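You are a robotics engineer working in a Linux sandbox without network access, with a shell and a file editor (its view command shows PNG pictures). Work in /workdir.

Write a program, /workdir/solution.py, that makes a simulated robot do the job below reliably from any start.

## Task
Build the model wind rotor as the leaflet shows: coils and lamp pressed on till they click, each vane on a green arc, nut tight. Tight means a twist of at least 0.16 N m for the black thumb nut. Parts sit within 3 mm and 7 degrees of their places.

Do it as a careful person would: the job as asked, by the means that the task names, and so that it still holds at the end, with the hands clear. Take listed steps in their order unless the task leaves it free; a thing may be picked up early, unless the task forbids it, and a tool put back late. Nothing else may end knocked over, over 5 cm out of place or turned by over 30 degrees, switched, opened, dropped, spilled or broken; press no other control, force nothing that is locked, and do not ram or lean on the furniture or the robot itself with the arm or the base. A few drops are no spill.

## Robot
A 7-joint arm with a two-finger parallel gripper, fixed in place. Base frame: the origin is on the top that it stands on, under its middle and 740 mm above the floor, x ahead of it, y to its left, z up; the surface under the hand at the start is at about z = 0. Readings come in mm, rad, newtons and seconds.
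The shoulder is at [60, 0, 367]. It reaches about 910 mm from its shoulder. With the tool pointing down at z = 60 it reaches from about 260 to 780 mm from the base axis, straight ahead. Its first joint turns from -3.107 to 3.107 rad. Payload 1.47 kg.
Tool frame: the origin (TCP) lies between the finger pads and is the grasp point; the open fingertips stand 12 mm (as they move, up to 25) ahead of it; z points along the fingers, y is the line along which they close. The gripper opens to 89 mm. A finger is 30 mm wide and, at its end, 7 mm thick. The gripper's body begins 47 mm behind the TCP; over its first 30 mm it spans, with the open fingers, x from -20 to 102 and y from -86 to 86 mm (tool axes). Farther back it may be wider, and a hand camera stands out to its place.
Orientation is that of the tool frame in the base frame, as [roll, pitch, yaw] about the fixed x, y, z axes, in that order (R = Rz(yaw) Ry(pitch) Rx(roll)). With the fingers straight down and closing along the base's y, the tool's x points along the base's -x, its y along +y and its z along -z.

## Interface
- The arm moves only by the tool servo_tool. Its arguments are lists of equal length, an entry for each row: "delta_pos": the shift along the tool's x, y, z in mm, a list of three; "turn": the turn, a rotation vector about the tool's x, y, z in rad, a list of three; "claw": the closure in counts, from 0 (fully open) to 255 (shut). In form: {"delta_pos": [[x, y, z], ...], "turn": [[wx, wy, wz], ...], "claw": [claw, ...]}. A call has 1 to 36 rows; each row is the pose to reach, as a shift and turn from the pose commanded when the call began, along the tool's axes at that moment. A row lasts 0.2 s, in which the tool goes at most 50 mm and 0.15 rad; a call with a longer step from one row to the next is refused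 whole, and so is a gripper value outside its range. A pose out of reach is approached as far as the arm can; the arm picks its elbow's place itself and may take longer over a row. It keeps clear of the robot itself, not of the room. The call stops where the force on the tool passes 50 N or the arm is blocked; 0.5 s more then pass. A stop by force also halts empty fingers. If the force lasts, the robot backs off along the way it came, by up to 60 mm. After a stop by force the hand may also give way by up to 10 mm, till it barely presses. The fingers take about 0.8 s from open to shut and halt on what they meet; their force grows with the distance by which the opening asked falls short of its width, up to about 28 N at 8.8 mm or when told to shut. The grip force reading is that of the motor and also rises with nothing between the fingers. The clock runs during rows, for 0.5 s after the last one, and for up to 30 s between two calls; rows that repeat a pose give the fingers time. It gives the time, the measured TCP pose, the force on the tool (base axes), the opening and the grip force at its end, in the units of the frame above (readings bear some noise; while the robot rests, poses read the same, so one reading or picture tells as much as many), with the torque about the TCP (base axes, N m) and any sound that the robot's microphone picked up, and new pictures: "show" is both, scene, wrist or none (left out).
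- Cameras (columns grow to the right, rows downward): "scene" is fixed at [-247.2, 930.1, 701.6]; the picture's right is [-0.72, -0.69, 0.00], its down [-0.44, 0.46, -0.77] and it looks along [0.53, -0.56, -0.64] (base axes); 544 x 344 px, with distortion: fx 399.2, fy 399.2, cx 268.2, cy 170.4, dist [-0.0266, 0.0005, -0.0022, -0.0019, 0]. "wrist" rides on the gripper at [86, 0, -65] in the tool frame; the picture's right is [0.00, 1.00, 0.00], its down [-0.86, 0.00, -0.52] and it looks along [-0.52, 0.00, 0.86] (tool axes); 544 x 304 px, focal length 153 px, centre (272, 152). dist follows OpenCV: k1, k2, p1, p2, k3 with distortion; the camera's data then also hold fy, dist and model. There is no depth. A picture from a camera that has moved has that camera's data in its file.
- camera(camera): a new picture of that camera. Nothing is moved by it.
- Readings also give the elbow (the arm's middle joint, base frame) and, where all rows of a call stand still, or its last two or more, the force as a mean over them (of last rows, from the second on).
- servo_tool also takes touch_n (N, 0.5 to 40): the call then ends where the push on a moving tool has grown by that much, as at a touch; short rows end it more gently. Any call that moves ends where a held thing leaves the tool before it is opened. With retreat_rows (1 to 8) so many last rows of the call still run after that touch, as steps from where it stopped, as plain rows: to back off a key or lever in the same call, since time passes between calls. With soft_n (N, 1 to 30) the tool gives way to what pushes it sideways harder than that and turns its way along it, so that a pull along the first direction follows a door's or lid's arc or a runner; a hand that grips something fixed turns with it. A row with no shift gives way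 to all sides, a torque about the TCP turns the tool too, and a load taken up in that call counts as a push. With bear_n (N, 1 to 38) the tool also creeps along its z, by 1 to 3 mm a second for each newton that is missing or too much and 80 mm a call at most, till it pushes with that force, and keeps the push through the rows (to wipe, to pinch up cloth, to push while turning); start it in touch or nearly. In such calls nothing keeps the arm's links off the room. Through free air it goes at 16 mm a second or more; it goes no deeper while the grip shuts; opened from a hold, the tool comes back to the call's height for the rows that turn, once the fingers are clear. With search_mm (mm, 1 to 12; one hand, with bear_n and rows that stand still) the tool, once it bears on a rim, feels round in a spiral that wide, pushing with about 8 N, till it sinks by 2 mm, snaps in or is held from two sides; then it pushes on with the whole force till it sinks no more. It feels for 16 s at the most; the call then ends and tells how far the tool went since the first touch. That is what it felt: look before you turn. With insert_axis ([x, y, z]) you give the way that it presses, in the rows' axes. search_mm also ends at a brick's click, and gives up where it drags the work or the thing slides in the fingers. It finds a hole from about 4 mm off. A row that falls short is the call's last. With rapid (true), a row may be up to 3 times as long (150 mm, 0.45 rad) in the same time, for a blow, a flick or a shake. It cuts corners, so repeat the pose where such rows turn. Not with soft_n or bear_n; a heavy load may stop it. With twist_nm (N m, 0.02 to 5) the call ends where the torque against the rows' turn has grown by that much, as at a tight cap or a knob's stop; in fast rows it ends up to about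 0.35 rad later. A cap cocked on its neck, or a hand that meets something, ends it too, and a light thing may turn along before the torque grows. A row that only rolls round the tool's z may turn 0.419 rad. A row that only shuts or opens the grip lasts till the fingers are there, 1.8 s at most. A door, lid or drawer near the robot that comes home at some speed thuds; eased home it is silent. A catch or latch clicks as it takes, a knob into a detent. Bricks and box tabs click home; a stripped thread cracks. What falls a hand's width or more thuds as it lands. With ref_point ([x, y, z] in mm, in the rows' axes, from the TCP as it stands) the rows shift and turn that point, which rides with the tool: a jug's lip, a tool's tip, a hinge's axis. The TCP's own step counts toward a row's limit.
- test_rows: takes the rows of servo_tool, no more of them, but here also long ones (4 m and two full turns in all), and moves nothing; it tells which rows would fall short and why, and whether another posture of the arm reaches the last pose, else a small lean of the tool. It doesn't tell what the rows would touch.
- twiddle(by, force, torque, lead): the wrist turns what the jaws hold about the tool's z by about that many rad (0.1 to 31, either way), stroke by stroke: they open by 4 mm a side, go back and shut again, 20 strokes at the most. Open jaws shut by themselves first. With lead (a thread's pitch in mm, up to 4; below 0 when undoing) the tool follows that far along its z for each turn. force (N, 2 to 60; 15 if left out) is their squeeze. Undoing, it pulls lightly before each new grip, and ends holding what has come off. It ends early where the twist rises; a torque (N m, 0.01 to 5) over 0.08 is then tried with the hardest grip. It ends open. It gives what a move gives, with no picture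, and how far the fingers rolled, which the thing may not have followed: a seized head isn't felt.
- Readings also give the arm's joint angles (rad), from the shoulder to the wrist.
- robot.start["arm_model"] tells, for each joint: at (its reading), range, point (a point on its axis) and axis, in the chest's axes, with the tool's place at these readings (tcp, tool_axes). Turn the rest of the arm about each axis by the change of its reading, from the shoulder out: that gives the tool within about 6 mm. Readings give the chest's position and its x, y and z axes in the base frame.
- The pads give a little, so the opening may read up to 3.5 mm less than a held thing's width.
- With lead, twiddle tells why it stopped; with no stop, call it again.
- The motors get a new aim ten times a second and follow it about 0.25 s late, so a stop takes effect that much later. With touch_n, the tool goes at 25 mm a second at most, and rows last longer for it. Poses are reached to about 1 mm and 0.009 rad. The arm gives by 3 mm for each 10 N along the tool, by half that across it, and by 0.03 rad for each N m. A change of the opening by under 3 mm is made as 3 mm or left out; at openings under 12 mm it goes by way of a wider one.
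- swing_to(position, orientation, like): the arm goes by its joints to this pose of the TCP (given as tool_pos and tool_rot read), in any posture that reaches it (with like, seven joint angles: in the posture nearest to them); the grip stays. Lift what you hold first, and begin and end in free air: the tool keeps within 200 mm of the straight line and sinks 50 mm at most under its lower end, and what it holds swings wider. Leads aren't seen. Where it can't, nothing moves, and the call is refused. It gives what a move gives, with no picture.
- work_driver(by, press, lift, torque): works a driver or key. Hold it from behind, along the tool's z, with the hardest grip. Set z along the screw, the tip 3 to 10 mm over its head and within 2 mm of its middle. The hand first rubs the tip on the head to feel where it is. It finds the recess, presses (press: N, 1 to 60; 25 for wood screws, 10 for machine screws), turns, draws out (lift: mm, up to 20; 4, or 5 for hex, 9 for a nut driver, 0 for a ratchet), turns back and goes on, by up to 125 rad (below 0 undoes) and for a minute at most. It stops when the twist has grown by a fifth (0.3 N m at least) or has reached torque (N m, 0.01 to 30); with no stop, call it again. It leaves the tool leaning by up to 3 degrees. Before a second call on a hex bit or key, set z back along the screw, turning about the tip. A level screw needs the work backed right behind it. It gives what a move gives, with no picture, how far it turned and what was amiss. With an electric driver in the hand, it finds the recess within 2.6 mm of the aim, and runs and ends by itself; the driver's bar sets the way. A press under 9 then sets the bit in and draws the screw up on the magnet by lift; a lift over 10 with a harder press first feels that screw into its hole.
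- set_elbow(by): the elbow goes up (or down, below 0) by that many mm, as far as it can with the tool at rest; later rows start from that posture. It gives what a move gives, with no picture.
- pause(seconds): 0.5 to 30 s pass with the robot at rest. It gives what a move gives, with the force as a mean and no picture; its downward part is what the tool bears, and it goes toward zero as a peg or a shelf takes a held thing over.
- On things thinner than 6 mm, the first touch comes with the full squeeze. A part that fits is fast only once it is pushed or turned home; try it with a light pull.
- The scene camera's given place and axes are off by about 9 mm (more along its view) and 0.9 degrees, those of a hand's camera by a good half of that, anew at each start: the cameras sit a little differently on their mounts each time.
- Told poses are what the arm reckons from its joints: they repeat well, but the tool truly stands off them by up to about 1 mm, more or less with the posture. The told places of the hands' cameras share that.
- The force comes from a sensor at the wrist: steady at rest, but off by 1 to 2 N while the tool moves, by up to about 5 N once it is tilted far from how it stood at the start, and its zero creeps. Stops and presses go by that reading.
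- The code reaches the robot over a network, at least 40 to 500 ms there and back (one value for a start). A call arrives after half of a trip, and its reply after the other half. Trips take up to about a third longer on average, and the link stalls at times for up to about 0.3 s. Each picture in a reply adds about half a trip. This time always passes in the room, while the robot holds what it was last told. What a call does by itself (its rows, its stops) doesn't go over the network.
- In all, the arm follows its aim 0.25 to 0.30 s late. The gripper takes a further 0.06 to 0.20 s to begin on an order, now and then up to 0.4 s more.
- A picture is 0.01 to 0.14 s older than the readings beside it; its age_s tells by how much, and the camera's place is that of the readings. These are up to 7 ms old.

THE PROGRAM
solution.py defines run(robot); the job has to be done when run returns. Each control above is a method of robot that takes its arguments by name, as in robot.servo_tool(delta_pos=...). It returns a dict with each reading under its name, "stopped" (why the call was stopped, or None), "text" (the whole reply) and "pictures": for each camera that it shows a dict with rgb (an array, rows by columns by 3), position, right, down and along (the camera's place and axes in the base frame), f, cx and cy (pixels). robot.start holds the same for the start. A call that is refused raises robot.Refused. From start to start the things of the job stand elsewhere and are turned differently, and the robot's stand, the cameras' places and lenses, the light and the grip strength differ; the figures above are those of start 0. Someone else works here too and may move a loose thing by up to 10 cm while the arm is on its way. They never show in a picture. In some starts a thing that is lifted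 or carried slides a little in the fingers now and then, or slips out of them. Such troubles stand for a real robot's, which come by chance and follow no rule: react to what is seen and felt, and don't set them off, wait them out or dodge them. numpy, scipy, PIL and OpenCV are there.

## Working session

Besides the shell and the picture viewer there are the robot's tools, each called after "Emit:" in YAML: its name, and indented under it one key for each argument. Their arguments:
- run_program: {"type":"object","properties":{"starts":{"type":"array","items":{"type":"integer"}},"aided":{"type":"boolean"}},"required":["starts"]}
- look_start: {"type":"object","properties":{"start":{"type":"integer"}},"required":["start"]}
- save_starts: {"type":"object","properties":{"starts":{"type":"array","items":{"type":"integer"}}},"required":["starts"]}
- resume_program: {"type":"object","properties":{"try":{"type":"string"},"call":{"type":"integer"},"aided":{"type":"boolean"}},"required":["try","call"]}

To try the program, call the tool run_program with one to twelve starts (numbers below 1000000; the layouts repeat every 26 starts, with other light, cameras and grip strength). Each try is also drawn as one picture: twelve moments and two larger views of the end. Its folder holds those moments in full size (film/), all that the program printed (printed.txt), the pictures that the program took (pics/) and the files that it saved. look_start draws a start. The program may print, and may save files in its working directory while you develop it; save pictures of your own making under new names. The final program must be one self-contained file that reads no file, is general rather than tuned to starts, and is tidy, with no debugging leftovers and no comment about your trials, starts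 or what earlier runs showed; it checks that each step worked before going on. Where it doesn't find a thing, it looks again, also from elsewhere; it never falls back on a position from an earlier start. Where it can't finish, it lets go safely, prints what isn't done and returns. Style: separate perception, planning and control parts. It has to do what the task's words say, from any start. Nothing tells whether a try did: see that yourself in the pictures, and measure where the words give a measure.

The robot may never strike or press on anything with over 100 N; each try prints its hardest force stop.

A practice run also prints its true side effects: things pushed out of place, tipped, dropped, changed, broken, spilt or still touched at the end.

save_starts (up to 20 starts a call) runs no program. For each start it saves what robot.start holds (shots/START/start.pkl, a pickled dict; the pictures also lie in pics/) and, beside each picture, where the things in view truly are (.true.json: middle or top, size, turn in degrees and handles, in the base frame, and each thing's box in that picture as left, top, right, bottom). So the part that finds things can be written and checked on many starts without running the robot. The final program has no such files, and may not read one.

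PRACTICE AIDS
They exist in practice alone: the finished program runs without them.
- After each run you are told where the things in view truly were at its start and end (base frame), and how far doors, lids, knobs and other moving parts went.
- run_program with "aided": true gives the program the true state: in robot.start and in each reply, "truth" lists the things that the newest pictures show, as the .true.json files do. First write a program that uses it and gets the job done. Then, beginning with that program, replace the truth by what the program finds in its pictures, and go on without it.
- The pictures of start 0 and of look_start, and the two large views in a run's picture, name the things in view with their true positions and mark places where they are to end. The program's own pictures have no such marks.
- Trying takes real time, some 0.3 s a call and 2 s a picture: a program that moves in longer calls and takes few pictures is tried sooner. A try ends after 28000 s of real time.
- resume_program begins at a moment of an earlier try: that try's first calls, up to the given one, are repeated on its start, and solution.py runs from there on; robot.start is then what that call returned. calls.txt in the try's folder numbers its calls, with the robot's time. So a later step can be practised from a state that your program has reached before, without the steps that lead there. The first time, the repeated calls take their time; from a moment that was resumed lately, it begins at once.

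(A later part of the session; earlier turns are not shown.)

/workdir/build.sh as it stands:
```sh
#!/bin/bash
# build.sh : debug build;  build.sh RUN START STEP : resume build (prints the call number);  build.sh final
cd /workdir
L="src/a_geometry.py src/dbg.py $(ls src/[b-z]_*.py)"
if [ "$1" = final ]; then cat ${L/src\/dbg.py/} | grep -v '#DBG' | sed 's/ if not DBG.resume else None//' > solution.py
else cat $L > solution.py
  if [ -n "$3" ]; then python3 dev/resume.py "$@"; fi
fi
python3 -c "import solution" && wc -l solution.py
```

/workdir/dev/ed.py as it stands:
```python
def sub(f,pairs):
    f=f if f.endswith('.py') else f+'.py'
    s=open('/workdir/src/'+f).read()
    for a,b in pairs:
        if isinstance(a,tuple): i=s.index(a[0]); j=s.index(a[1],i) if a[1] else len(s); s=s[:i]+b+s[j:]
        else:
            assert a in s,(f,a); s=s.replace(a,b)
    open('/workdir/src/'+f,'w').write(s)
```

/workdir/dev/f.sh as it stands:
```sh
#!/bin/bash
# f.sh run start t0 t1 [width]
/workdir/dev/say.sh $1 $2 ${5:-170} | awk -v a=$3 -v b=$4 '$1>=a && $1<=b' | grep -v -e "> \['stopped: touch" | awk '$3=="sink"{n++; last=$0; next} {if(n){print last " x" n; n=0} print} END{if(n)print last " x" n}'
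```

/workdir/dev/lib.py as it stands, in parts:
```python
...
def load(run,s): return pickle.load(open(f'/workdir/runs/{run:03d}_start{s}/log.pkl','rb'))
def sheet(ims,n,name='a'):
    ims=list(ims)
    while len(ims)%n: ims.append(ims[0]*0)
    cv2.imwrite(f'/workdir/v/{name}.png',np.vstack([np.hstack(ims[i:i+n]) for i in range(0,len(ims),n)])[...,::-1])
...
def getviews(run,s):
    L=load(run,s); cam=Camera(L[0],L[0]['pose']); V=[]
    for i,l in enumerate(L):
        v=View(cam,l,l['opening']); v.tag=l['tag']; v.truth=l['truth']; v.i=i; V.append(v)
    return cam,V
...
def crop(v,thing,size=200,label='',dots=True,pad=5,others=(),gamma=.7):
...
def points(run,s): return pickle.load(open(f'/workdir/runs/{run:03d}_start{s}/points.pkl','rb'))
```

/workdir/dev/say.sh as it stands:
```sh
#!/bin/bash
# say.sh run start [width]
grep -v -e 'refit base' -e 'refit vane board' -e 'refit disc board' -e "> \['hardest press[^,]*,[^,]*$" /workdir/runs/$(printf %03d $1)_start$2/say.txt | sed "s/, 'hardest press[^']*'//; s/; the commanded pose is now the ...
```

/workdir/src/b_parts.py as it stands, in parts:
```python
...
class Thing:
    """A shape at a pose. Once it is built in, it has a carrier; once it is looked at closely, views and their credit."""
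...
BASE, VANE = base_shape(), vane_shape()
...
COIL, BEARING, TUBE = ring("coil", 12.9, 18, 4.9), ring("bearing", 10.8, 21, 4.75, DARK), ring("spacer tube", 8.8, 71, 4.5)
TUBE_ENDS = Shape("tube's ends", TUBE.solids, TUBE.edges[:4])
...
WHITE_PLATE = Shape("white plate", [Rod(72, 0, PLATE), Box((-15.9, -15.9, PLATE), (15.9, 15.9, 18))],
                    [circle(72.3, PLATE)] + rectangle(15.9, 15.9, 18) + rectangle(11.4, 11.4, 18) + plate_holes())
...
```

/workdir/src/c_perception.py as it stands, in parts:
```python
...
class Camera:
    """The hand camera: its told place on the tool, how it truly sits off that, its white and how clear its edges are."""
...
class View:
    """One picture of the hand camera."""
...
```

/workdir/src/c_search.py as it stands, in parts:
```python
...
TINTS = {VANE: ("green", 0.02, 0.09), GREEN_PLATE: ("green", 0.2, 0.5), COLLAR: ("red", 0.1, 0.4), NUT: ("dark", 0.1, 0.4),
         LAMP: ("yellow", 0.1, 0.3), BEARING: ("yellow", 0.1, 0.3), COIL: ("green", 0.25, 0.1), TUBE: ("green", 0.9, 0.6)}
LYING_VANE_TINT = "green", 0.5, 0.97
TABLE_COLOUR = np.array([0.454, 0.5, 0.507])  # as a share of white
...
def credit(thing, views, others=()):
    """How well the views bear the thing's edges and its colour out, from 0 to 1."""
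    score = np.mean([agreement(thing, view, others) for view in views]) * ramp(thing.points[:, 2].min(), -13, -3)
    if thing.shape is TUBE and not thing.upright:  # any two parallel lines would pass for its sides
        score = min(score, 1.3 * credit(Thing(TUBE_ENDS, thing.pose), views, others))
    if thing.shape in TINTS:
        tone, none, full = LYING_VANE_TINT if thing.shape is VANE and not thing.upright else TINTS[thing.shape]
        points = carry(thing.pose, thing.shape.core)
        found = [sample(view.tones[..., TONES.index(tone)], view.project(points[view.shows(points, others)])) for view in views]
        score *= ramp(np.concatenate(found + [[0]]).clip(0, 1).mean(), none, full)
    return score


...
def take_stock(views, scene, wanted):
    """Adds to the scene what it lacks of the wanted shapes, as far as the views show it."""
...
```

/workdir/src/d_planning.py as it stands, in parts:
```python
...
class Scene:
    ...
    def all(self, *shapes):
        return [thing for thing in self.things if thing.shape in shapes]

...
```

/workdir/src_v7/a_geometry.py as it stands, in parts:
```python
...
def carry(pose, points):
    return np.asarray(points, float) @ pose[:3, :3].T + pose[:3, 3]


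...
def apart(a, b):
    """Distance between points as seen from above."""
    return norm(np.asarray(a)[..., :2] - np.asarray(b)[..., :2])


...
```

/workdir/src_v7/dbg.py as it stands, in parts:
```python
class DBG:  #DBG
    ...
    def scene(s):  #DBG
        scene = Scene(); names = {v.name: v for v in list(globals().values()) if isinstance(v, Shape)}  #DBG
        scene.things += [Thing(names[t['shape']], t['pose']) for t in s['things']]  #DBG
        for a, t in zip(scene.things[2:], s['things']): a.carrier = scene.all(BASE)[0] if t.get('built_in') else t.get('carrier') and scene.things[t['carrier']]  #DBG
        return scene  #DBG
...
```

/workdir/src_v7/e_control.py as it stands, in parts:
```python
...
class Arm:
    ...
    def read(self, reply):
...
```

View /workdir/v/a.png

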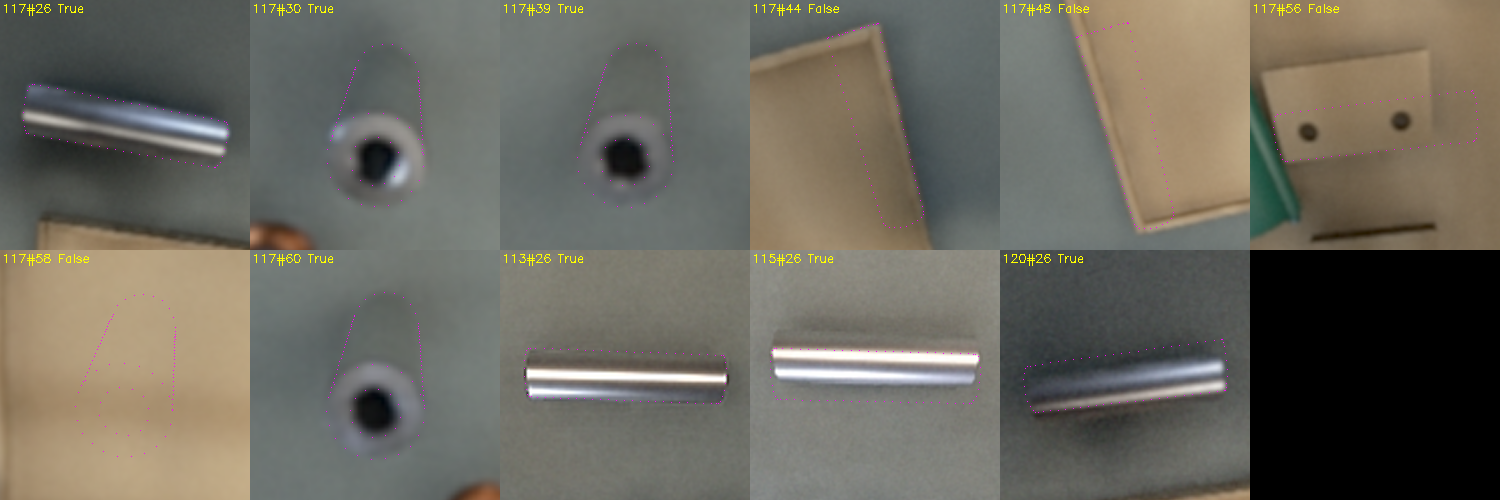

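```bash
cd /workdir && python3 - <<'E'
exec(open('/workdir/dev/ed.py').read())
sub('c_search',[(('    if thing.shape is TUBE and not thing.upright:','        points = carry(thing.pose, thing.shape.core)'),'''    if thing.shape is TUBE:  # its sides mirror the table, and any two parallel lines would pass for them
        ends = credit(Thing(TUBE_ENDS, thing.pose), views, others)
        score = max(score, ends) if thing.upright else min(score, 1.3 * ends)
    if thing.shape in TINTS:
        tone, none, full = (TINTS if thing.upright else LYING_TINTS)[thing.shape]
'''),
('LYING_VANE_TINT = "green", 0.5, 0.97','LYING_TINTS = {**TINTS, VANE: ("green", 0.5, 0.97), TUBE: ("spot", 0.1, 0.4)}')])
E
grep -l "sweeps" dev/*.py; ls dev/sweeps | head -3; for f in $(grep -l "sweeps" dev/*.py); do echo "-- $f"; head -30 $f | cut -c1-200; done | head -70
```

```text
dev/sweeps.py
1.pkl
100.pkl
101.pkl
-- dev/sweeps.py
# collects the first sweep of every logged try into dev/sweeps/START.pkl
import pickle,glob,os
os.makedirs('/workdir/dev/sweeps',exist_ok=True)
for f in sorted(glob.glob('/workdir/runs/*/log.pkl')):
    s=f.split('start')[1].split('/')[0]
    if not s.isdigit() or os.path.exists(f'/workdir/dev/sweeps/{s}.pkl'): continue
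    try: L=pickle.load(open(f,'rb'))
    except Exception: continue
    if not isinstance(L,list) or len(L)<18 or not isinstance(L[0],dict) or L[0].get('tag')!='sweep': continue
    pickle.dump([l for l in L[:24] if l.get('step',0)<=0],open(f'/workdir/dev/sweeps/{s}.pkl','wb'))
```

```bash
cd /workdir && cat > /tmp/t8.py <<'E'
exec(open('/workdir/dev/lib.py').read()); import os
def one(d):
    P=pickle.load(open(d+'/points.pkl','rb'))
    if 1 not in P: return
    L=pickle.load(open(d+'/log.pkl','rb'))[:11]; cam=Camera(L[0],L[0]['pose']); vars(cam).update(P[1]['camera'])
    V=[View(cam,l,l['opening']) for l in L]; T=[t for l in L for t in l['truth'] or [] if 'tube' in t['name']]
    if not T: return
    sc=DBG.scene(P[1]); sc.things=[t for t in sc.things if t.shape is not TUBE]
    take_stock(V,sc,[TUBE]); f=sc.all(TUBE)
    e=apart(f[0].middle,T[-1]['centre']) if f else 999
    return '%s:%s%d/%d'%(d.split('start')[1],'' if e<12 else 'BAD',100*DBG.found[0],100*DBG.found[1] if len(DBG.found)>1 else 0)
from multiprocessing import Pool
with Pool(2) as p: print(*p.map(one,[d for d in sorted(glob.glob('/workdir/runs/02[3-8]_start*')) if os.path.exists(d+'/points.pkl')],1))
E
OMP_NUM_THREADS=1 timeout 560 python3 /tmp/t8.py
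```

```text
103:37/9 74:41/18 78:BAD36/36 79:34/14 80:36/15 81:43/19 82:30/19 84:60/15 103:37/9 79:42/13 85:37/23 87:44/17 88:55/19 89:35/9 90:44/15 91:34/26 100:29/29 101:30/17 102:53/15 104:44/16 86:24/23 94:41/19 95:44/14 99:38/21 105:47/16 106:52/9 107:48/16 108:38/16 109:37/12 110:52/12 111:39/23 112:35/1 113:42/20 114:45/12 115:48/13 116:47/16 117:BAD28/19 118:48/17 119:49/22 120:23/18
```

```bash
cd /workdir && ./build.sh && rm -rf src_v8 && cp -r src src_v8; (T=200 OMP_NUM_THREADS=1 timeout 400 python3 dev/mock.py 4 2>&1 | tail -3)
```

```text
2546 solution.py
4 cpu 51 sim 1077 calls 587 pics 134 noroute 0 The rotor is built. | 
```

Emit:
run_program:
  starts: [121,122,123,124,125,126,127,128]
  aided: true

```text
start 121: the program ran to its end; ended at 2367 s after 1550 calls; force stops 0; side effects: none; picture: runs/030_start121/film.png
truly, at the start (base frame, mm): rotor base middle [374.0, 81.0, 92.0], turned -89.0 degrees; brass bearing middle [265.0, 485.0, 17.0], turned -90.0 degrees; black magnet disc middle [300.0, -267.0, 20.0], turned -80.0 degrees; white rotor plate middle [205.0, -158.0, 15.0], turned -80.0 degrees; green rotor plate middle [354.0, -133.0, 15.0], turned -80.0 degrees; spacer tube middle [411.0, -266.0, 41.0], turned -80.0 degrees; red collar middle [265.0, 425.0, 11.0], turned -90.0 degrees; rotor vane middle [353.0, 514.0, 20.0], turned 48.0 degrees; rotor vane middle [388.0, 427.0, 17.0], turned 6.0 degrees; rotor vane middle [397.0, 560.0, 15.0], turned -47.0 degrees; rotor vane middle [277.0, 327.0, 16.0], turned 111.0 degrees; copper coil middle [56.0, 426.0, 9.0], turned 33.0 degrees; copper coil middle [188.0, 458.0, 15.0], turned 14.0 degrees; copper coil middle [124.0, 302.0, 9.0], turned -161.0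 degrees; copper coil middle [68.0, 326.0, 9.0], turned -124.0 degrees; yellow signal lamp middle [437.0, 219.0, 11.0], turned 85.0 degrees
truly, at the end (base frame, mm): rotor base middle [374.0, 81.0, 92.0], turned -89.0 degrees; white rotor plate middle [374.0, 82.0, 60.0], turned 25.0 degrees; green rotor plate middle [374.0, 81.0, 151.0], turned -156.0 degrees; red collar middle [374.0, 81.0, 165.0], turned -84.0 degrees; rotor vane middle [413.0, 105.0, 100.0], turned 25.0 degrees; rotor vane middle [350.0, 121.0, 100.0], turned -65.0 degrees; rotor vane middle [398.0, 42.0, 100.0], turned -65.0 degrees; rotor vane middle [334.0, 58.0, 100.0], turned 26.0 degrees; yellow signal lamp middle [321.0, 0.0, 39.0], turned 7.0 degrees; black thumb nut middle [374.0, 81.0, 178.0], turned -59.0 degrees; leaflet middle [585.0, 90.0, 133.0], turned -90.0 degrees; disc board middle [289.0, -200.0, 13.0], turned -80.0 degrees
The rotor is built.

start 122: the program ran to its end; ended at 1833 s after 1059 calls; force stops 0; side effects: none; picture: runs/030_start122/film.png
truly, at the start (base frame, mm): rotor base middle [338.0, 111.0, 92.0], turned 27.0 degrees; brass bearing middle [265.0, 485.0, 17.0], turned -90.0 degrees; black magnet disc middle [293.0, -323.0, 20.0], turned -88.0 degrees; white rotor plate middle [213.0, -202.0, 15.0], turned -88.0 degrees; green rotor plate middle [365.0, -197.0, 15.0], turned -88.0 degrees; spacer tube middle [421.0, -319.0, 41.0], turned 50.0 degrees; red collar middle [265.0, 425.0, 11.0], turned -90.0 degrees; rotor vane middle [410.0, 506.0, 18.0], turned 97.0 degrees; rotor vane middle [293.0, 365.0, 16.0], turned -30.0 degrees; rotor vane middle [316.0, 535.0, 19.0], turned -41.0 degrees; rotor vane middle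 [355.0, 262.0, 20.0], turned -163.0 degrees; copper coil middle [68.0, 464.0, 9.0], turned 107.0 degrees; copper coil middle [197.0, 460.0, 15.0], turned -60.0 degrees; copper coil middle [116.0, 390.0, 9.0], turned -42.0 degrees; copper coil middle [115.0, 332.0, 9.0], turned -163.0 degrees; yellow signal lamp middle [381.0, 334.0, 16.0], turned 1.0 degrees
truly, at the end (base frame, mm): rotor base middle [338.0, 111.0, 92.0], turned 27.0 degrees; white rotor plate middle [338.0, 111.0, 60.0], turned 26.0 degrees; green rotor plate middle [338.0, 110.0, 151.0], turned -65.0 degrees; red collar middle [339.0, 111.0, 165.0], turned -110.0 degrees; rotor vane middle [298.0, 87.0, 100.0], turned -155.0 degrees; rotor vane middle [314.0, 150.0, 100.0], turned 116.0 degrees; rotor vane middle [377.0, 135.0, 100.0], turned -155.0 degrees; yellow signal lamp middle [435.0, 99.0, 39.0], turned -112.0 degrees; black thumb nut middle [338.0, 111.0, 178.0], turned -105.0 degrees; leaflet middle [585.0, 90.0, 133.0], turned -90.0 degrees; vane board middle [315.0, 395.0, 7.0], turned -90.0 degrees
The rotor is built.

start 123: the program ran to its end; ended at 1628 s after 1057 calls; force stops 0; side effects: none; picture: runs/030_start123/film.png
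truly, at the start (base frame, mm): rotor base middle [308.0, -171.0, 92.0], turned -39.0 degrees; brass bearing middle [530.0, 155.0, 17.0], turned -135.0 degrees; black magnet disc middle [-1.0, -410.0, 20.0], turned -142.0 degrees; white rotor plate middle [50.0, -275.0, 15.0], turned -142.0 degrees; green rotor plate middle [143.0, -396.0, 15.0], turned -142.0 degrees; spacer tube middle [50.0, -540.0, 41.0], turned -121.0 degrees; red collar middle [488.0, 113.0, 11.0], turned -135.0 degrees; rotor vane middle [658.0, 97.0, 19.0], turned 74.0 degrees; rotor vane middle [537.0, -58.0, 24.0], turned 154.0 degrees; rotor vane middle [691.0, -2.0, 15.0], turned 105.0 degrees; rotor vane middle [417.0, 9.0, 18.0], turned -16.0 degrees; copper coil middle [484.0, 201.0, 15.0], turned 45.0 degrees; copper coil middle [373.0, 223.0, 9.0], turned 4.0 degrees; copper coil middle [383.0, 119.0, 15.0], turned 105.0 degrees; copper coil middle [303.0, 196.0, 9.0], turned -8.0 degrees; yellow signal lamp middle [340.0, -18.0, 10.0], turned 8.0 degrees
truly, at the end (base frame, mm): rotor base middle [300.0, -174.0, 92.0], turned -39.0 degrees; white rotor plate middle [300.0, -175.0, 60.0], turned -130.0 degrees; green rotor plate middle [300.0, -174.0, 151.0], turned -40.0 degrees; spacer tube middle [300.0, -174.0, 106.0], turned -15.0 degrees; red collar middle [300.0, -174.0, 165.0], turned -179.0 degrees; rotor vane middle [325.0, -136.0, 100.0], turned -129.0 degrees; rotor vane middle [338.0, -200.0, 100.0], turned 140.0 degrees; rotor vane middle [274.0, -213.0, 100.0], turned 50.0 degrees; rotor vane middle [261.0, -149.0, 100.0], turned -40.0 degrees; copper coil middle [296.0, -137.0, 31.0], turned -28.0 degrees; yellow signal lamp middle [328.0, -267.0, 39.0],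 turned -158.0 degrees; black thumb nut middle [300.0, -174.0, 178.0], turned -84.0 degrees; leaflet middle [477.0, -350.0, 133.0], turned -135.0 degrees; disc board middle [53.0, -369.0, 13.0], turned -142.0 degrees
The rotor is built.

start 124: the program ran to its end; ended at 1631 s after 1018 calls; force stops 0; side effects: none; picture: runs/030_start124/film.png
truly, at the start (base frame, mm): rotor base middle [313.0, 98.0, 92.0], turned 87.0 degrees; brass bearing middle [265.0, 485.0, 17.0], turned -90.0 degrees; black magnet disc middle [291.0, -317.0, 20.0], turned -79.0 degrees; white rotor plate middle [194.0, -210.0, 15.0], turned -79.0 degrees; green rotor plate middle [343.0, -182.0, 15.0], turned -79.0 degrees; spacer tube middle [413.0, -300.0, 41.0], turned 40.0 degrees; red collar middle [265.0, 425.0, 11.0], turned -90.0 degrees; rotor vane middle [482.0, 418.0, 18.0], turned 142.0 degrees; rotor vane middle [389.0, 407.0, 20.0], turned 148.0 degrees; rotor vane middle [375.0, 521.0, 13.0], turned -93.0 degrees; rotor vane middle [318.0, 279.0, 19.0], turned 37.0 degrees; copper coil middle [78.0, 523.0, 9.0], turned 64.0 degrees; copper coil middle [139.0, 464.0, 9.0], turned 41.0 degrees; copper coil middle [109.0, 299.0, 9.0], turned -163.0 degrees; copper coil middle [204.0, 384.0, 15.0], turned -50.0 degrees; yellow signal lamp middle [427.0, 392.0, 17.0], turned -90.0 degrees
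truly, at the end (base frame, mm): rotor base middle [311.0, 98.0, 92.0], turned 87.0 degrees; white rotor plate middle [312.0, 98.0, 60.0], turned 27.0 degrees; green rotor plate middle [312.0, 98.0, 151.0], turned -63.0 degrees; red collar middle [311.0, 98.0, 165.0], turned -116.0 degrees; rotor vane middle [351.0, 123.0, 100.0], turned -153.0 degrees; rotor vane middle [273.0, 73.0, 100.0], turned 27.0 degrees; rotor vane middle [287.0, 137.0, 100.0], turned 117.0 degrees; yellow signal lamp middle [370.0, 175.0, 39.0], turned 111.0 degrees; black thumb nut middle [311.0, 98.0, 178.0], turned -70.0 degrees; leaflet middle [592.0, 81.0, 133.0], turned -89.0 degrees; vane board middle [315.0, 396.0, 7.0], turned -90.0 degrees
The rotor is built.

start 125: the program ran to its end; ended at 1627 s after 981 calls; force stops 0; side effects: none; picture: runs/030_start125/film.png
truly, at the start (base frame, mm): rotor base middle [329.0, 56.0, 92.0], turned 85.0 degrees; brass bearing middle [271.0, 499.0, 17.0], turned -122.0 degrees; black magnet disc middle [315.0, -283.0, 20.0], turned -90.0 degrees; white rotor plate middle [239.0, -160.0, 15.0], turned -90.0 degrees; green rotor plate middle [391.0, -160.0, 15.0], turned -90.0 degrees; spacer tube middle [396.0, -361.0, 35.0], turned -137.0 degrees; red collar middle [265.0, 429.0, 11.0], turned -91.0 degrees; rotor vane middle [311.0, 529.0, 20.0], turned 10.0 degrees; rotor vane middle [273.0, 311.0, 16.0], turned 109.0 degrees; rotor vane middle [403.0, 548.0, 17.0], turned 23.0 degrees; rotor vane middle [366.0, 240.0, 17.0], turned 136.0 degrees; copper coil middle [187.0, 446.0, 15.0], turned 104.0 degrees; copper coil middle [119.0, 491.0, 9.0], turned 172.0 degrees; copper coil middle [119.0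, 302.0, 9.0], turned 76.0 degrees; copper coil middle [91.0, 376.0, 9.0], turned -9.0 degrees; yellow signal lamp middle [330.0, 290.0, 16.0], turned -3.0 degrees
truly, at the end (base frame, mm): rotor base middle [329.0, 56.0, 92.0], turned 85.0 degrees; white rotor plate middle [329.0, 55.0, 60.0], turned -81.0 degrees; green rotor plate middle [329.0, 56.0, 151.0], turned -81.0 degrees; rotor vane middle [283.0, 43.0, 100.0], turned -171.0 degrees; rotor vane middle [316.0, 100.0, 100.0], turned -81.0 degrees; rotor vane middle [373.0, 67.0, 100.0], turned -171.0 degrees; yellow signal lamp middle [391.0, 130.0, 39.0], turned 64.0 degrees; black thumb nut middle [329.0, 56.0, 178.0], turned -85.0 degrees; leaflet middle [585.0, 90.0, 133.0], turned -90.0 degrees; disc board middle [315.0, -215.0, 13.0], turned -90.0 degrees
The rotor is built.

start 126: the program ran to its end; ended at 1900 s after 1285 calls; force stops 0; side effects: none; picture: runs/030_start126/film.png
truly, at the start (base frame, mm): rotor base middle [333.0, 110.0, 92.0], turned -1.0 degrees; brass bearing middle [281.0, 476.0, 17.0], turned 155.0 degrees; black magnet disc middle [269.0, -324.0, 20.0], turned -99.0 degrees; white rotor plate middle [212.0, -191.0, 15.0], turned -99.0 degrees; green rotor plate middle [363.0, -214.0, 15.0], turned -99.0 degrees; spacer tube middle [381.0, -338.0, 41.0], turned 11.0 degrees; red collar middle [265.0, 425.0, 11.0], turned -90.0 degrees; rotor vane middle [324.0, 560.0, 10.0], turned -86.0 degrees; rotor vane middle [377.0, 257.0, 13.0], turned -89.0 degrees; rotor vane middle [422.0, 383.0, 21.0], turned -177.0 degrees; rotor vane middle [323.0, 334.0, 23.0], turned 80.0 degrees; copper coil middle [16.0, 488.0, 9.0], turned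 17.0 degrees; copper coil middle [57.0, 412.0, 9.0], turned -86.0 degrees; copper coil middle [52.0, 322.0, 9.0], turned -157.0 degrees; copper coil middle [183.0, 380.0, 15.0], turned 58.0 degrees; yellow signal lamp middle [301.0, 306.0, 16.0], turned 95.0 degrees
truly, at the end (base frame, mm): rotor base middle [330.0, 108.0, 92.0], turned 1.0 degrees; white rotor plate middle [330.0, 107.0, 60.0], turned -75.0 degrees; green rotor plate middle [330.0, 107.0, 151.0], turned -75.0 degrees; rotor vane middle [287.0, 91.0, 100.0], turned 15.0 degrees; rotor vane middle [313.0, 151.0, 100.0], turned -75.0 degrees; rotor vane middle [373.0, 124.0, 100.0], turned -165.0 degrees; yellow signal lamp middle [411.0, 54.0, 39.0], turned 95.0 degrees; black thumb nut middle [330.0, 108.0, 178.0], turned -174.0 degrees; leaflet middle [585.0, 90.0, 133.0], turned -90.0 degrees; vane board middle [317.0, 399.0, 7.0], turned -91.0 degrees
The rotor is built.

start 127: the program ran to its end; ended at 2130 s after 1112 calls; force stops 0; side effects: none; picture: runs/030_start127/film.png
truly, at the start (base frame, mm): rotor base middle [340.0, 90.0, 92.0], turned -90.0 degrees; brass bearing middle [265.0, 485.0, 17.0], turned -90.0 degrees; black magnet disc middle [302.0, -320.0, 20.0], turned -81.0 degrees; white rotor plate middle [207.0, -210.0, 15.0], turned -81.0 degrees; green rotor plate middle [357.0, -186.0, 15.0], turned -81.0 degrees; spacer tube middle [423.0, -348.0, 41.0], turned 32.0 degrees; red collar middle [283.0, 545.0, 5.0], turned 23.0 degrees; rotor vane middle [385.0, 528.0, 13.0], turned -101.0 degrees; rotor vane middle [424.0, 228.0, 10.0], turned -78.0 degrees; rotor vane middle [411.0, 401.0, 16.0], turned 96.0 degrees; rotor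 vane middle [332.0, 234.0, 10.0], turned 87.0 degrees; copper coil middle [210.0, 458.0, 15.0], turned -174.0 degrees; copper coil middle [69.0, 458.0, 9.0], turned 110.0 degrees; copper coil middle [104.0, 292.0, 9.0], turned -62.0 degrees; copper coil middle [55.0, 286.0, 9.0], turned -92.0 degrees; yellow signal lamp middle [293.0, 322.0, 16.0], turned 107.0 degrees
truly, at the end (base frame, mm): rotor base middle [340.0, 90.0, 92.0], turned -90.0 degrees; white rotor plate middle [339.0, 90.0, 60.0], turned 14.0 degrees; green rotor plate middle [340.0, 90.0, 151.0], turned -77.0 degrees; red collar middle [340.0, 90.0, 165.0], turned -40.0 degrees; rotor vane middle [296.0, 74.0, 100.0], turned -166.0 degrees; rotor vane middle [355.0, 47.0, 100.0], turned -76.0 degrees; rotor vane middle [324.0, 133.0, 100.0], turned 104.0 degrees; rotor vane middle [383.0, 106.0, 100.0], turned 14.0 degrees; yellow signal lamp middle [285.0, 10.0, 39.0], turned 26.0 degrees; black thumb nut middle [340.0, 90.0, 178.0], turned -66.0 degrees; leaflet middle [591.0, 107.0, 133.0], turned -90.0 degrees; disc board middle [291.0, -252.0, 13.0], turned -81.0 degrees
The rotor is built.

start 128: the program ran to its end; ended at 1660 s after 1108 calls; force stops 0; side effects: none; picture: runs/030_start128/film.png
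truly, at the start (base frame, mm): rotor base middle [337.0, -115.0, 92.0], turned -49.0 degrees; brass bearing middle [566.0, 191.0, 17.0], turned -135.0 degrees; black magnet disc middle [5.0, -397.0, 20.0], turned -130.0 degrees; white rotor plate middle [25.0, -254.0, 15.0], turned -130.0 degrees; green rotor plate middle [142.0, -351.0, 15.0], turned -130.0 degrees; spacer tube middle [79.0, -481.0, 41.0], turned -130.0 degrees; red collar middle [523.0, 148.0, 11.0], turned -135.0 degrees; rotor vane middle [708.0, 126.0, 18.0], turned 88.0 degrees; rotor vane middle [489.0, -26.0, 18.0], turned -105.0 degrees; rotor vane middle [646.0, 78.0, 24.0], turned 44.0 degrees; rotor vane middle [496.0, -120.0, 10.0], turned 55.0 degrees; copper coil middle [458.0, 341.0, 9.0], turned -71.0 degrees; copper coil middle [380.0, 270.0, 9.0], turned 149.0 degrees; copper coil middle [405.0, 125.0, 15.0], turned -174.0 degrees; copper coil middle [217.0, 215.0, 9.0], turned -143.0 degrees; yellow signal lamp middle [484.0, 46.0, 16.0], turned 50.0 degrees
truly, at the end (base frame, mm): rotor base middle [272.0, -78.0, 92.0], turned -48.0 degrees; white rotor plate middle [271.0, -77.0, 60.0], turned -17.0 degrees; green rotor plate middle [272.0, -78.0, 151.0], turned -108.0 degrees; red collar middle [272.0, -79.0, 165.0], turned 155.0 degrees; rotor vane middle [226.0, -68.0, 100.0], turned -18.0 degrees; rotor vane middle [281.0, -33.0, 100.0], turned 73.0 degrees; rotor vane middle [317.0, -87.0, 100.0], turned 164.0 degrees; yellow signal lamp middle [285.0, -175.0, 39.0], turned -116.0 degrees; black thumb nut middle [272.0, -78.0, 178.0], turned 130.0 degrees; vane board middle [538.0, 92.0, 7.0], turned -135.0 degrees; leaflet middle [512.0, -315.0, 133.0], turned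 -135.0 degrees
The rotor is built.
```

```bash
cd /workdir; for s in 121 122 123 124 125 126 127 128; do echo "== $s: $(grep -E 'SETBACK|=====' runs/030_start$s/say.txt | awk '$3=="====="{st=$4} $3=="SETBACK"{$2="";$3="";print "["st"] "$0}' | tr '\n' ';' | cut -c1-700)"; done
```

```text
== 121: [8] 729.6   there is no place to look from;[8] 758.1   there is no place to look from;[12] 1253.2   the vane doesn't sit in its place;[13] 1607.9   the vane's pins didn't find their holes;[13] 1763.6   the vane's pins didn't find their holes;[13] 1789.5   the arm was stopped on its way;[13] 1838.2   a part was not where it had been;[13] 1873.5   a part slipped out of the fingers;
== 122: [13] 1325.0   a part slipped out of the fingers;[13] 1370.8   a part slipped out of the fingers;
== 123: [5] 496.4   a part slipped out of the fingers;
== 124: [13] 1186.0   a part slipped out of the fingers;
== 125: 
== 126: [13] 1150.7   the fingers missed the vane;[13] 1316.5   the vane's pins didn't find their holes;[13] 1448.5   the vane's pins didn't find their holes;[13] 1454.4   a part slipped out of the fingers;
== 127: [13] 1509.4   the fingers met something on their way to the vane;
== 128: [1] 160.3   the base isn't where it was;
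```

View /workdir/runs/030_start128/film.png

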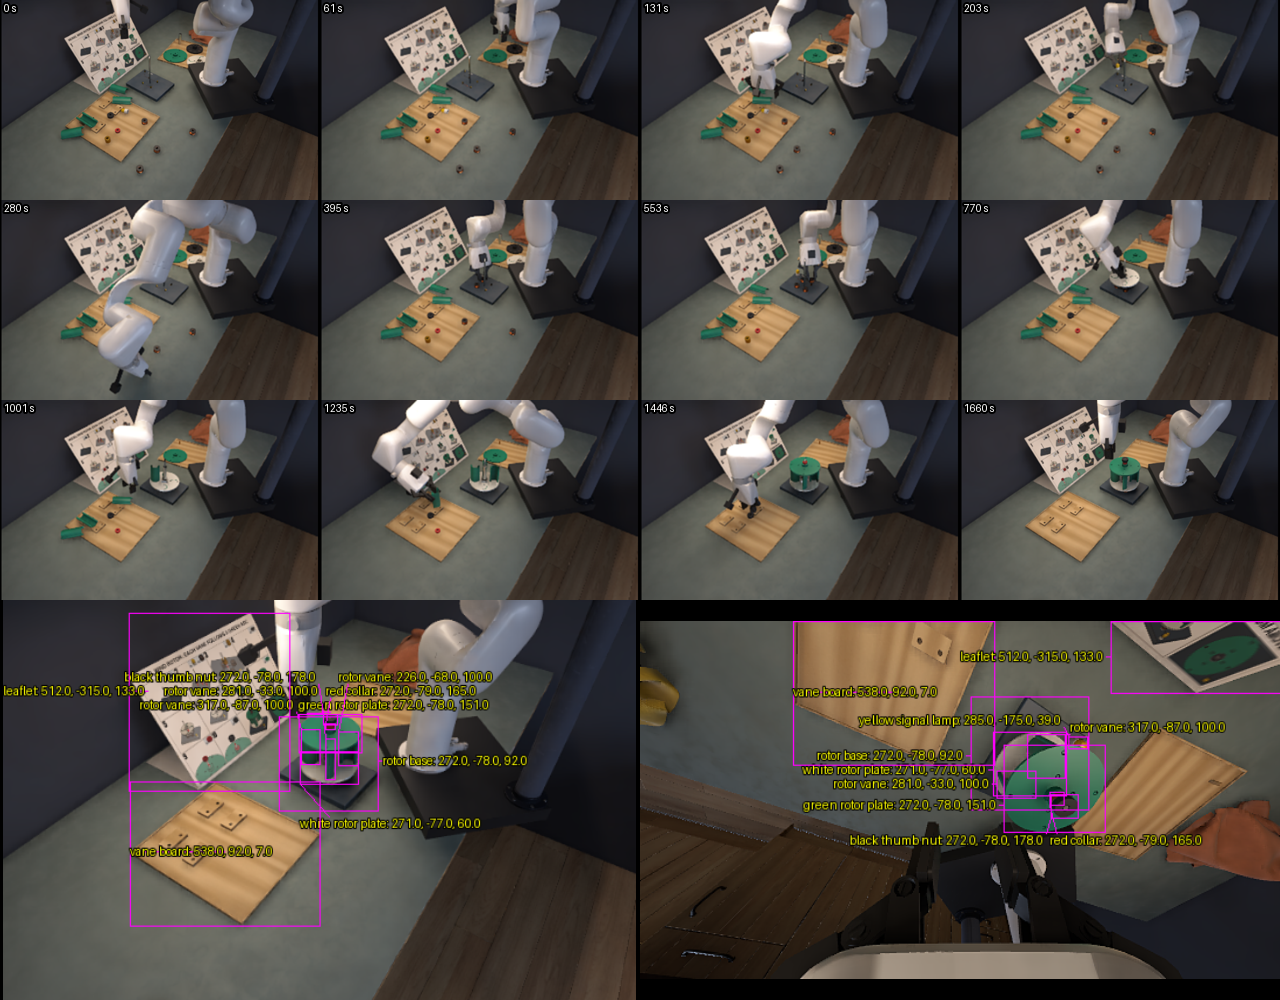

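```bash
cd /workdir && dev/f.sh 30 121 690 800 200 | awk '/no route/{n++; if(n>3) next} {print}' | head -20; echo ...; dev/f.sh 30 121 1225 1330 170 | grep -v "no route" | head -20;  echo ...; dev/f.sh 30 121 1480 1880 190 | grep -v "no route" | head -40
```

```text
690 #66 pre 0.56 ERR[-0.5 -0.4 0 ] yaw -0.6 tilt 0 [-0.9 0.2 -0.1 2.6 0.3 0.9 0.1] cost 0.0 0.0
697 #66 gripped 30.7 [0.4 0 0 ] [-0.2 1.1 0.4]
712 #67 load [32, 37, 0, 0] [0.5 0.2 -2.4] [-0 -2.9 -0.3] ERR[0.6 -0.3 0.4] yaw -0.6 tilt 3
712 #67 refit magnet disc 0.87 0.93 [-0 -0.3 0 ] -0.39 ERR[-0.1 -0.5 0 ] yaw 0.3 tilt 0
726 #67 sink -1.5 False [0.5 0.1 0.8] [-0.1 0.2 0.7] x2
729 #67 no route [330.4 69.4 220 ] [(['h-white 11.0', 'h-base 16.3', 'h-base 16.3', 'arm 8'], ([0.26, 0.47, 0 , 2.12, -0.02, 1.17, -0.02])), ([220, 265, 310], ([0.25, -0.51, 0 , 2.85, -0 , 0.81, 0 ]))
729 #67 no route [341.9 49.1 220 ] [(['h-white 11.0', 'h-base 16.3', 'h-base 16.3', 'arm 8'], ([0.26, 0.47, 0 , 2.12, -0.02, 1.17, -0.02])), ([220, 265, 310], ([0.17, -0.48, 0 , 2.83, -0 , 0.8 , -0.6 
729 #67 no route [330.7 92.7 220 ] [(['h-white 11.0', 'h-base 16.3', 'h-base 16.3', 'arm 8'], ([0.26, 0.47, 0 , 2.12, -0.02, 1.17, -0.02])), ([220, 265, 310], ([0.33, -0.48, 0 , 2.83, 0 , 0.8 , 0.6 ])
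729 #67 SETBACK there is no place to look from
758 #67 SETBACK there is no place to look from
...
1242 #107 sink -2 False [2.5 -4.6 2.5] [0.1 1.2 2 ] x6
1253 #109 track base 0.54 0.59 [0.2 0.3 -0 ] ERR[0.1 -0.3 0.5] yaw 0.1 tilt 0
1253 #109 refit white plate 0.33 0.52 [-1.1 -0.9 0 ] -2.8 ERR[-0.2 -0.3 0 ] yaw 4.3 tilt 0
1253 #109 review 0.0 [-0 -0 0] 1.46 ERR[29.1 54.3 0 ] yaw -85.7 tilt 180
1253 #109 SETBACK the vane doesn't sit in its place
1262 #111 refit white plate 0.52 0.53 [-0 0 0] 2.23 ERR[0 0.1 0 ] yaw 0.5 tilt 0
1276 #113 inspect vane -> vane 0.0 [360 129.4 100 ] [1.9 6.1 -0 ] level ERR[31 60.4 0 ] yaw 71.8 tilt 180
1286 #115 inspect vane -> vane 0.81 [386.9 428.2 14.2] [-1.5 3.1 -6.4]  ERR[-1.1 -0.8 -2.8] yaw -0.2 tilt 90
1294 #116 pre 0.86 ERR[-0.2 -0.8 -0.2] yaw -0.4 tilt 90 [0.6 0.8 -0 2.3 -0.9 -0.8 -0.3] cost 1.12 0.86
1302 #116 gripped 42.9 [1 -0.4 -0.9] [-0.6 0.9 2.6]
1306 #116 swing refused it found no way there; nothing moved [0.4 0.3 0.1 2.3 -1.5 -0.6 0.3] [0.5 0 0 2.3 -0.7 0.2 0.4]
1317 #117 load [50, 50, 0, 0] [-0 -0 0] [-0 -0 0] ERR[0 0.5 1.1] yaw 0.3 tilt 179
1317 #117 refit holes 0.68 0.69 [-0.9 0.2 -0 ] -0.01 
1323 #117 sink -2 False [0.2 0.1 0.6] [-0.5 0.2 0.8] x1
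...
1607 #131 sink -2 False [1.2 -0.2 15.6] [-0.3 0.3 1.4] x37
1607 #131 SETBACK the vane's pins didn't find their holes
1616 #133 track disc board 0.51 0.58 [-1 -0.1 0 ] 
1616 #133 refit white plate 0.41 0.56 [-1.2 0.5 0 ] 1.25 ERR[-0.2 -1 0 ] yaw 1.0 tilt 0
1616 #133 load [41, 41, 0, 0] [-0 0 -0] [0 -0 0] ERR[-1.7 -0 12.1] yaw 2.7 tilt 173
1632 #134 load [47, 47, 0, 0] [-0 -0 0] [-0 0 0] ERR[2 -2.5 11.6] yaw 3.1 tilt 175
1632 #134 refit white plate 0.43 0.58 [1.3 -1.5 -0 ] 0.61 ERR[1.2 -1.5 0 ] yaw 1.6 tilt 3
1763 #134 sink -2 False [1.3 -0.3 15.1] [-0.3 0.4 1.8] x38
1763 #134 SETBACK the vane's pins didn't find their holes
1772 #136 refit white plate 0.33 0.57 [-1.5 1 0 ] 2.11 ERR[-0.4 -1 0 ] yaw 0.9 tilt 0
1772 #136 load [9, 9, 0, 0] [0 0 -0] [0 0 -0] ERR[-6.1 -0.9 13.7] yaw 38.9 tilt 177
1789 #136 STOPPED False [334.7 460.2 127.2] [-0 1 -0.2] [-0 -0.2 -1 ] [334.4 460.2 122.5] [0 -0.2 1.3] v-vane b 14.7
1789 #136 SETBACK the arm was stopped on its way
1795 #138 load [8, 8, 0, 0] [0 -0 0] [-0 -0 -0] ERR[-0.5 6.4 14 ] yaw 38.2 tilt 177
1813 #140 inspect vane -> vane 0.14 [92.3 454.3 62.8] [6.1 10.9 -0 ] level ERR[-8.7 -41.7 52.8] yaw 20.1 tilt 90
1821 #143 candidates [101 497 11] 0.80 [101 497 11] 0.80 [101 497 11] 0.80 [101 497 11] 0.80
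1838 #145 inspect vane -> vane 0.73 [100.9 495.8 10.7] [-0.3 -1.4 -0.6]  ERR[-0.1 -0.2 0.7] yaw -0.2 tilt 90
1838 #145 SETBACK a part was not where it had been
1851 #149 inspect vane -> vane 0.67 [101.2 495.8 10.3] [-0.2 -1.7 -2.3]  ERR[0.2 -0.2 0.3] yaw 0.1 tilt 90
1860 #150 pre 0.74 ERR[0.1 -0.2 0.4] yaw -0.1 tilt 90 [1.6 0.7 -0 2.6 0.2 -1 0 ] cost 0.2 0.19
1869 #150 gripped 43.5 [1.5 0.2 -1.8] [0 0.7 -0.3]
1873 #150 > ['heard: thud', 'stopped in row 6: the held thing left the tool']
1873 #150 SETBACK a part slipped out of the fingers
```

```bash
cd /workdir && dev/f.sh 30 126 1120 1500 170 | grep -v "no route" | head -30; echo; dev/f.sh 30 127 1470 1600 170 | grep -v "no route" | head -16
```

```text
1130 #113 inspect vane -> vane 0.73 [325 560 10.1] [1.3 0.9 -0.1]  ERR[1 0 0.1] yaw -0.5 tilt 90
1140 #114 pre 0.79 ERR[0.9 -0.3 0.5] yaw -0.5 tilt 90 [1.3 0.9 0 1.5 -0.8 1 -1.1] cost 2.37 1.38
1146 #114 touched [0.3 0.6 2.2] [0.3 -0.7 0.7]
1148 #114 gripped 0.0 [1.8 -0.5 2.8] [0.3 1.1 15.6]
1150 #114 SETBACK the fingers missed the vane
1157 #116 track vane board 0.18 0.79 [1.8 7.7 -0 ] 
1173 #118 inspect vane -> vane 0.71 [323.9 560.2 11.5] [-0.3 1 1.2]  ERR[-0.1 0.2 1.5] yaw 0.5 tilt 90
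1186 #119 pre 0.79 ERR[0.1 0.2 1.4] yaw 0.4 tilt 90 [1.4 0.9 -0 1.5 -1 1 2.1] cost 1.31 1.15
1191 #119 touched [-0.1 -0 -1.1] [0.4 -0.3 0.9]
1194 #119 gripped 38.4 [0.1 -0 0.1] [-0.2 0.2 4 ]
1204 #120 load [21, 21, 0, 0] [1.4 -3.4 -0.9] [-0.9 -0.3 2.2] ERR[0.4 2 0.5] yaw 12.6 tilt 1
1204 #120 refit holes 0.18 0.85 [-0.3 -3.6 -0 ] -0.01 
1316 #120 sink -2 False [0.7 1.8 2.8] [1.3 0.3 0.4] x34
1316 #120 SETBACK the vane's pins didn't find their holes
1324 #122 load [3, 8, 0, 0] [1.5 -4.7 -0.7] [-5.6 -0.3 9.4] ERR[-2.4 -0.3 0.4] yaw 17.3 tilt 41
1333 #123 load [54, 54, 0, 0] [0 -0 -0] [0 0 -0] ERR[1.5 1.9 0.1] yaw 22.4 tilt 2
1333 #123 refit holes 0.83 0.84 [-0.1 0.1 -0 ] 0.0 
1448 #123 sink -2 False [1 1.1 4.1] [0.5 -0.2 0.7] x34
1448 #123 SETBACK the vane's pins didn't find their holes
1454 #124 > ['stopped: the held thing left the tool']
1454 #124 SETBACK a part slipped out of the fingers
1461 #126 round thumb nut 2 0.08 [0.6 -0.5 -0 ] 
1461 #126 round collar 2 0.8 [0.4 -3.6 -0 ] ERR[0.8 -0.6 -0.5] tilt 0
1475 #128 inspect vane -> vane 0.81 [311.5 274.6 21.6] [0.3 0.3 0.1]  ERR[0.5 0.6 0.6] yaw 0.4 tilt 86
1484 #129 pre 0.62 ERR[0.5 0.6 0.8] yaw 0.3 tilt 86 [0.9 0.7 0 1.8 -0.2 1.3 0.1] cost 0.87 0.72
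1491 #129 gripped 43.5 [-1.1 0.4 -1.7] [0.5 0.1 0.4]

1483 #115 inspect vane -> vane 0.63 [330.6 233 9.8] [-1.3 -1.7 -1 ]  ERR[-0.4 -1 -0.2] yaw -0.5 tilt 90
1502 #116 pre 0.63 ERR[-0.4 0.5 1.2] yaw -0.6 tilt 90 [1.2 0.5 0.1 2.9 0.8 -0.8 0.6] cost 1.58 1.43
1509 #116 touched [0.2 -0 4.1] [-0.7 -0.8 1.5]
1509 #116 SETBACK the fingers met something on their way to the vane
1521 #118 refit white plate 0.37 0.62 [-0.4 1.5 0 ] -1.58 ERR[-0.8 -0.2 0 ] yaw -0.9 tilt 0
1521 #118 round vane 1 0.62 [-2.3 -11.4 -0 ] ERR[-2.5 -11.4 0 ] yaw 1.6 tilt 0
1542 #120 inspect vane -> vane 0.73 [330.6 234.1 10.2] [0.3 -0.4 -1.6]  ERR[-0.4 0.1 0.2] yaw -0.5 tilt 90
1556 #120 pull [297.3 234.3 48.2] [-0.3 -0.1 -0.9] [-99.4 -11.3 0 ]
1560 #120 pressing [0.4 0.2 -0.7] [-1.2 -1 6 ]
1565 #120 pulled [-97.3 -10.3 -0.7] [1.6 0 5.9]
1574 #122 inspect vane -> vane 0.92 [230.7 222.7 9.9] [-1.9 -0.7 -0.3]  ERR[-0.3 -0.3 -0.1] yaw -0.4 tilt 90
1590 #123 pre 0.64 ERR[-0.3 -0.3 0.2] yaw -0.3 tilt 90 [0.7 0.4 -0.1 2.5 0.6 0.9 0.2] cost 0.96 0.92
```

```bash
cd /workdir && dev/say.sh 30 121 170 | awk '$1>=1195 && $1<=1243' | grep -v -e "no route" -e "stopped: touch" | head -20; echo ...;  dev/say.sh 30 121 170 | awk '$1>=1375 && $1<=1607' | grep -v -e "no route" -e "stopped: touch" | awk '$3=="sink"{printf "%s ", $8; next} {print}' | head -30; cat > /tmp/t9.py <<'E'
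exec(open('/workdir/dev/lib.py').read())
cam,V=getviews(30,121); P=points(30,121); vars(cam).update(P[1]['camera']); L=load(30,121)
ims=[crop(V[i],Thing(VANE,V[i].tool@L[i]['load']),330,'#%d'%i,pad=12) for i in (107,131,134)]
w=DBG.scene(P[12]).all(WHITE_PLATE)[0]
ims+=[crop(V[i],w,330,'#%d'%i,pad=50,dots=False) for i in (108,)]
cam,V=getviews(30,126); P=points(30,126); vars(cam).update(P[1]['camera']); L=load(30,126)
ims+=[crop(V[i],Thing(VANE,L[i]['thing']),330,'#%d'%i,pad=25) for i in (114,119)]
ims+=[crop(V[i],Thing(VANE,V[i].tool@L[i]['load']),330,'#%d'%i,pad=12) for i in (120,123)]
sheet(ims,4)
E
OMP_NUM_THREADS=1 python3 /tmp/t9.py
```

```text
1199 #107 sink -2 False [0.7 -1.2 6.7] [-0.2 0.5 1.8]
1201 #107 sink -2 False [1.2 -1.2 6.4] [-0.4 0.6 1.7]
1207 #107 sink -2 False [-0 1.5 6.7] [-0.3 0.7 2 ]
1208 #107 sink -2 False [-0.8 1.1 6.3] [-0.4 1.1 1.7]
1213 #107 sink -2 False [0.7 -2.8 6.5] [-0.1 0.7 1.6]
1214 #107 sink -2 False [1.3 -2.8 6.4] [-0.1 1 1.9]
1219 #107 sink -2 False [-0.4 3 6.5] [-0.1 0.8 1.7]
1220 #107 sink -2 False [-0.1 3.3 6.2] [-0.1 0.7 1.8]
1226 #107 sink -2 False [1.5 0.7 6.8] [0.2 0.8 1.7]
1227 #107 sink -2 False [1.7 0.8 6.6] [-0.2 0.8 1.7]
1232 #107 sink -2 False [-1.5 -0.2 6.8] [0.3 1.2 1.8]
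1233 #107 sink -2 False [-1.4 -0 6.6] [0.1 1 1.8]
1239 #107 sink -2 False [1.4 -4.2 6.5] [-0.3 0.9 0 ]
1242 #107 sink -2 False [2.5 -4.6 2.5] [0.1 1.2 2 ]
...
1387 #123 track base 0.43 0.57 [-0.7 -0.5 0 ] ERR[-0.4 -0.4 0.5] yaw 0.1 tilt 0
1387 #123 refit white plate 0.34 0.63 [1.7 -1 0 ] 0.58 ERR[-0.6 -0.6 0 ] yaw 0.7 tilt 0
1387 #123 review 0.37 [0.5 0.7 -0.7] 3.61 ERR[-1.2 -1.4 1 ] yaw -0.3 tilt 180
1387 #123 round vane 2 0.48 [0.3 0.2 -0 ] ERR[0.4 1.1 0 ] yaw -1.3 tilt 0
1387 #123 ===== 13 vane
1404 #125 inspect vane -> vane 0.83 [253.5 144.7 9.7] [0.3 -0 -1.8]  ERR[-0.5 -0.3 -0.3] yaw 0.2 tilt 90
1412 #126 pre 0.88 ERR[-0.4 -0.4 -0 ] yaw 0.1 tilt 90 [0.8 0.4 0 2.4 -0.3 1 0.1] cost 1.24 1.08
1421 #126 gripped 42.9 [-1.2 -0.5 -1.7] [0.1 -0.8 1.3]
1432 #127 load [53, 53, 0, 0] [0 0 -0] [0 -0 0] ERR[-0.4 -0.2 1 ] yaw 1.3 tilt 180
1432 #127 refit holes 0.48 0.61 [0.4 -0.4 0 ] -0.01 
-0.4] 1449 #129 inspect vane -> vane 0.64 [334.8 456.8 57.3] [-0.2 0.7 -0 ] level ERR[-0.2 -0.2 0.3] yaw -1.5 tilt 180
1453 #130 pre 0.44 ERR[-0.2 -0.3 0.3] yaw -1.0 tilt 180 [1.1 0.6 -0 1.7 -0.1 1 -0.4] cost 0.0 0.0
1459 #130 gripped 19.5 [0 0 -0.3] [-0.3 0.1 0.8]
1473 #131 load [56, 56, 0, 0] [-0 0 0] [-0 0 0] ERR[0.4 -3.5 11.3] yaw 2.7 tilt 174
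1473 #131 refit white plate 0.57 0.45 [1.5 -1.2 -0 ] -0.74 ERR[0.9 -1.8 0 ] yaw -1.0 tilt 1
15.8] 15.9] 15.8] 15.7] 15.5] 15.7] 16 15.8] 15.5] 15.4] 15.5] 15.5] 15.8] 15.7] 20.6] 15.6] 15.6] 15.5] 15.8] 15.6] 15.9] 15.8] 15.8] 15.5] 15.6] 15.3] 15.8] 15.5] 15.8] 15.7] 15.7] 15.7] 15.2] 15.2] 15.5] 15.5] 15.7] 15.6] 1607 #131 SETBACK the vane's pins didn't find their holes
```

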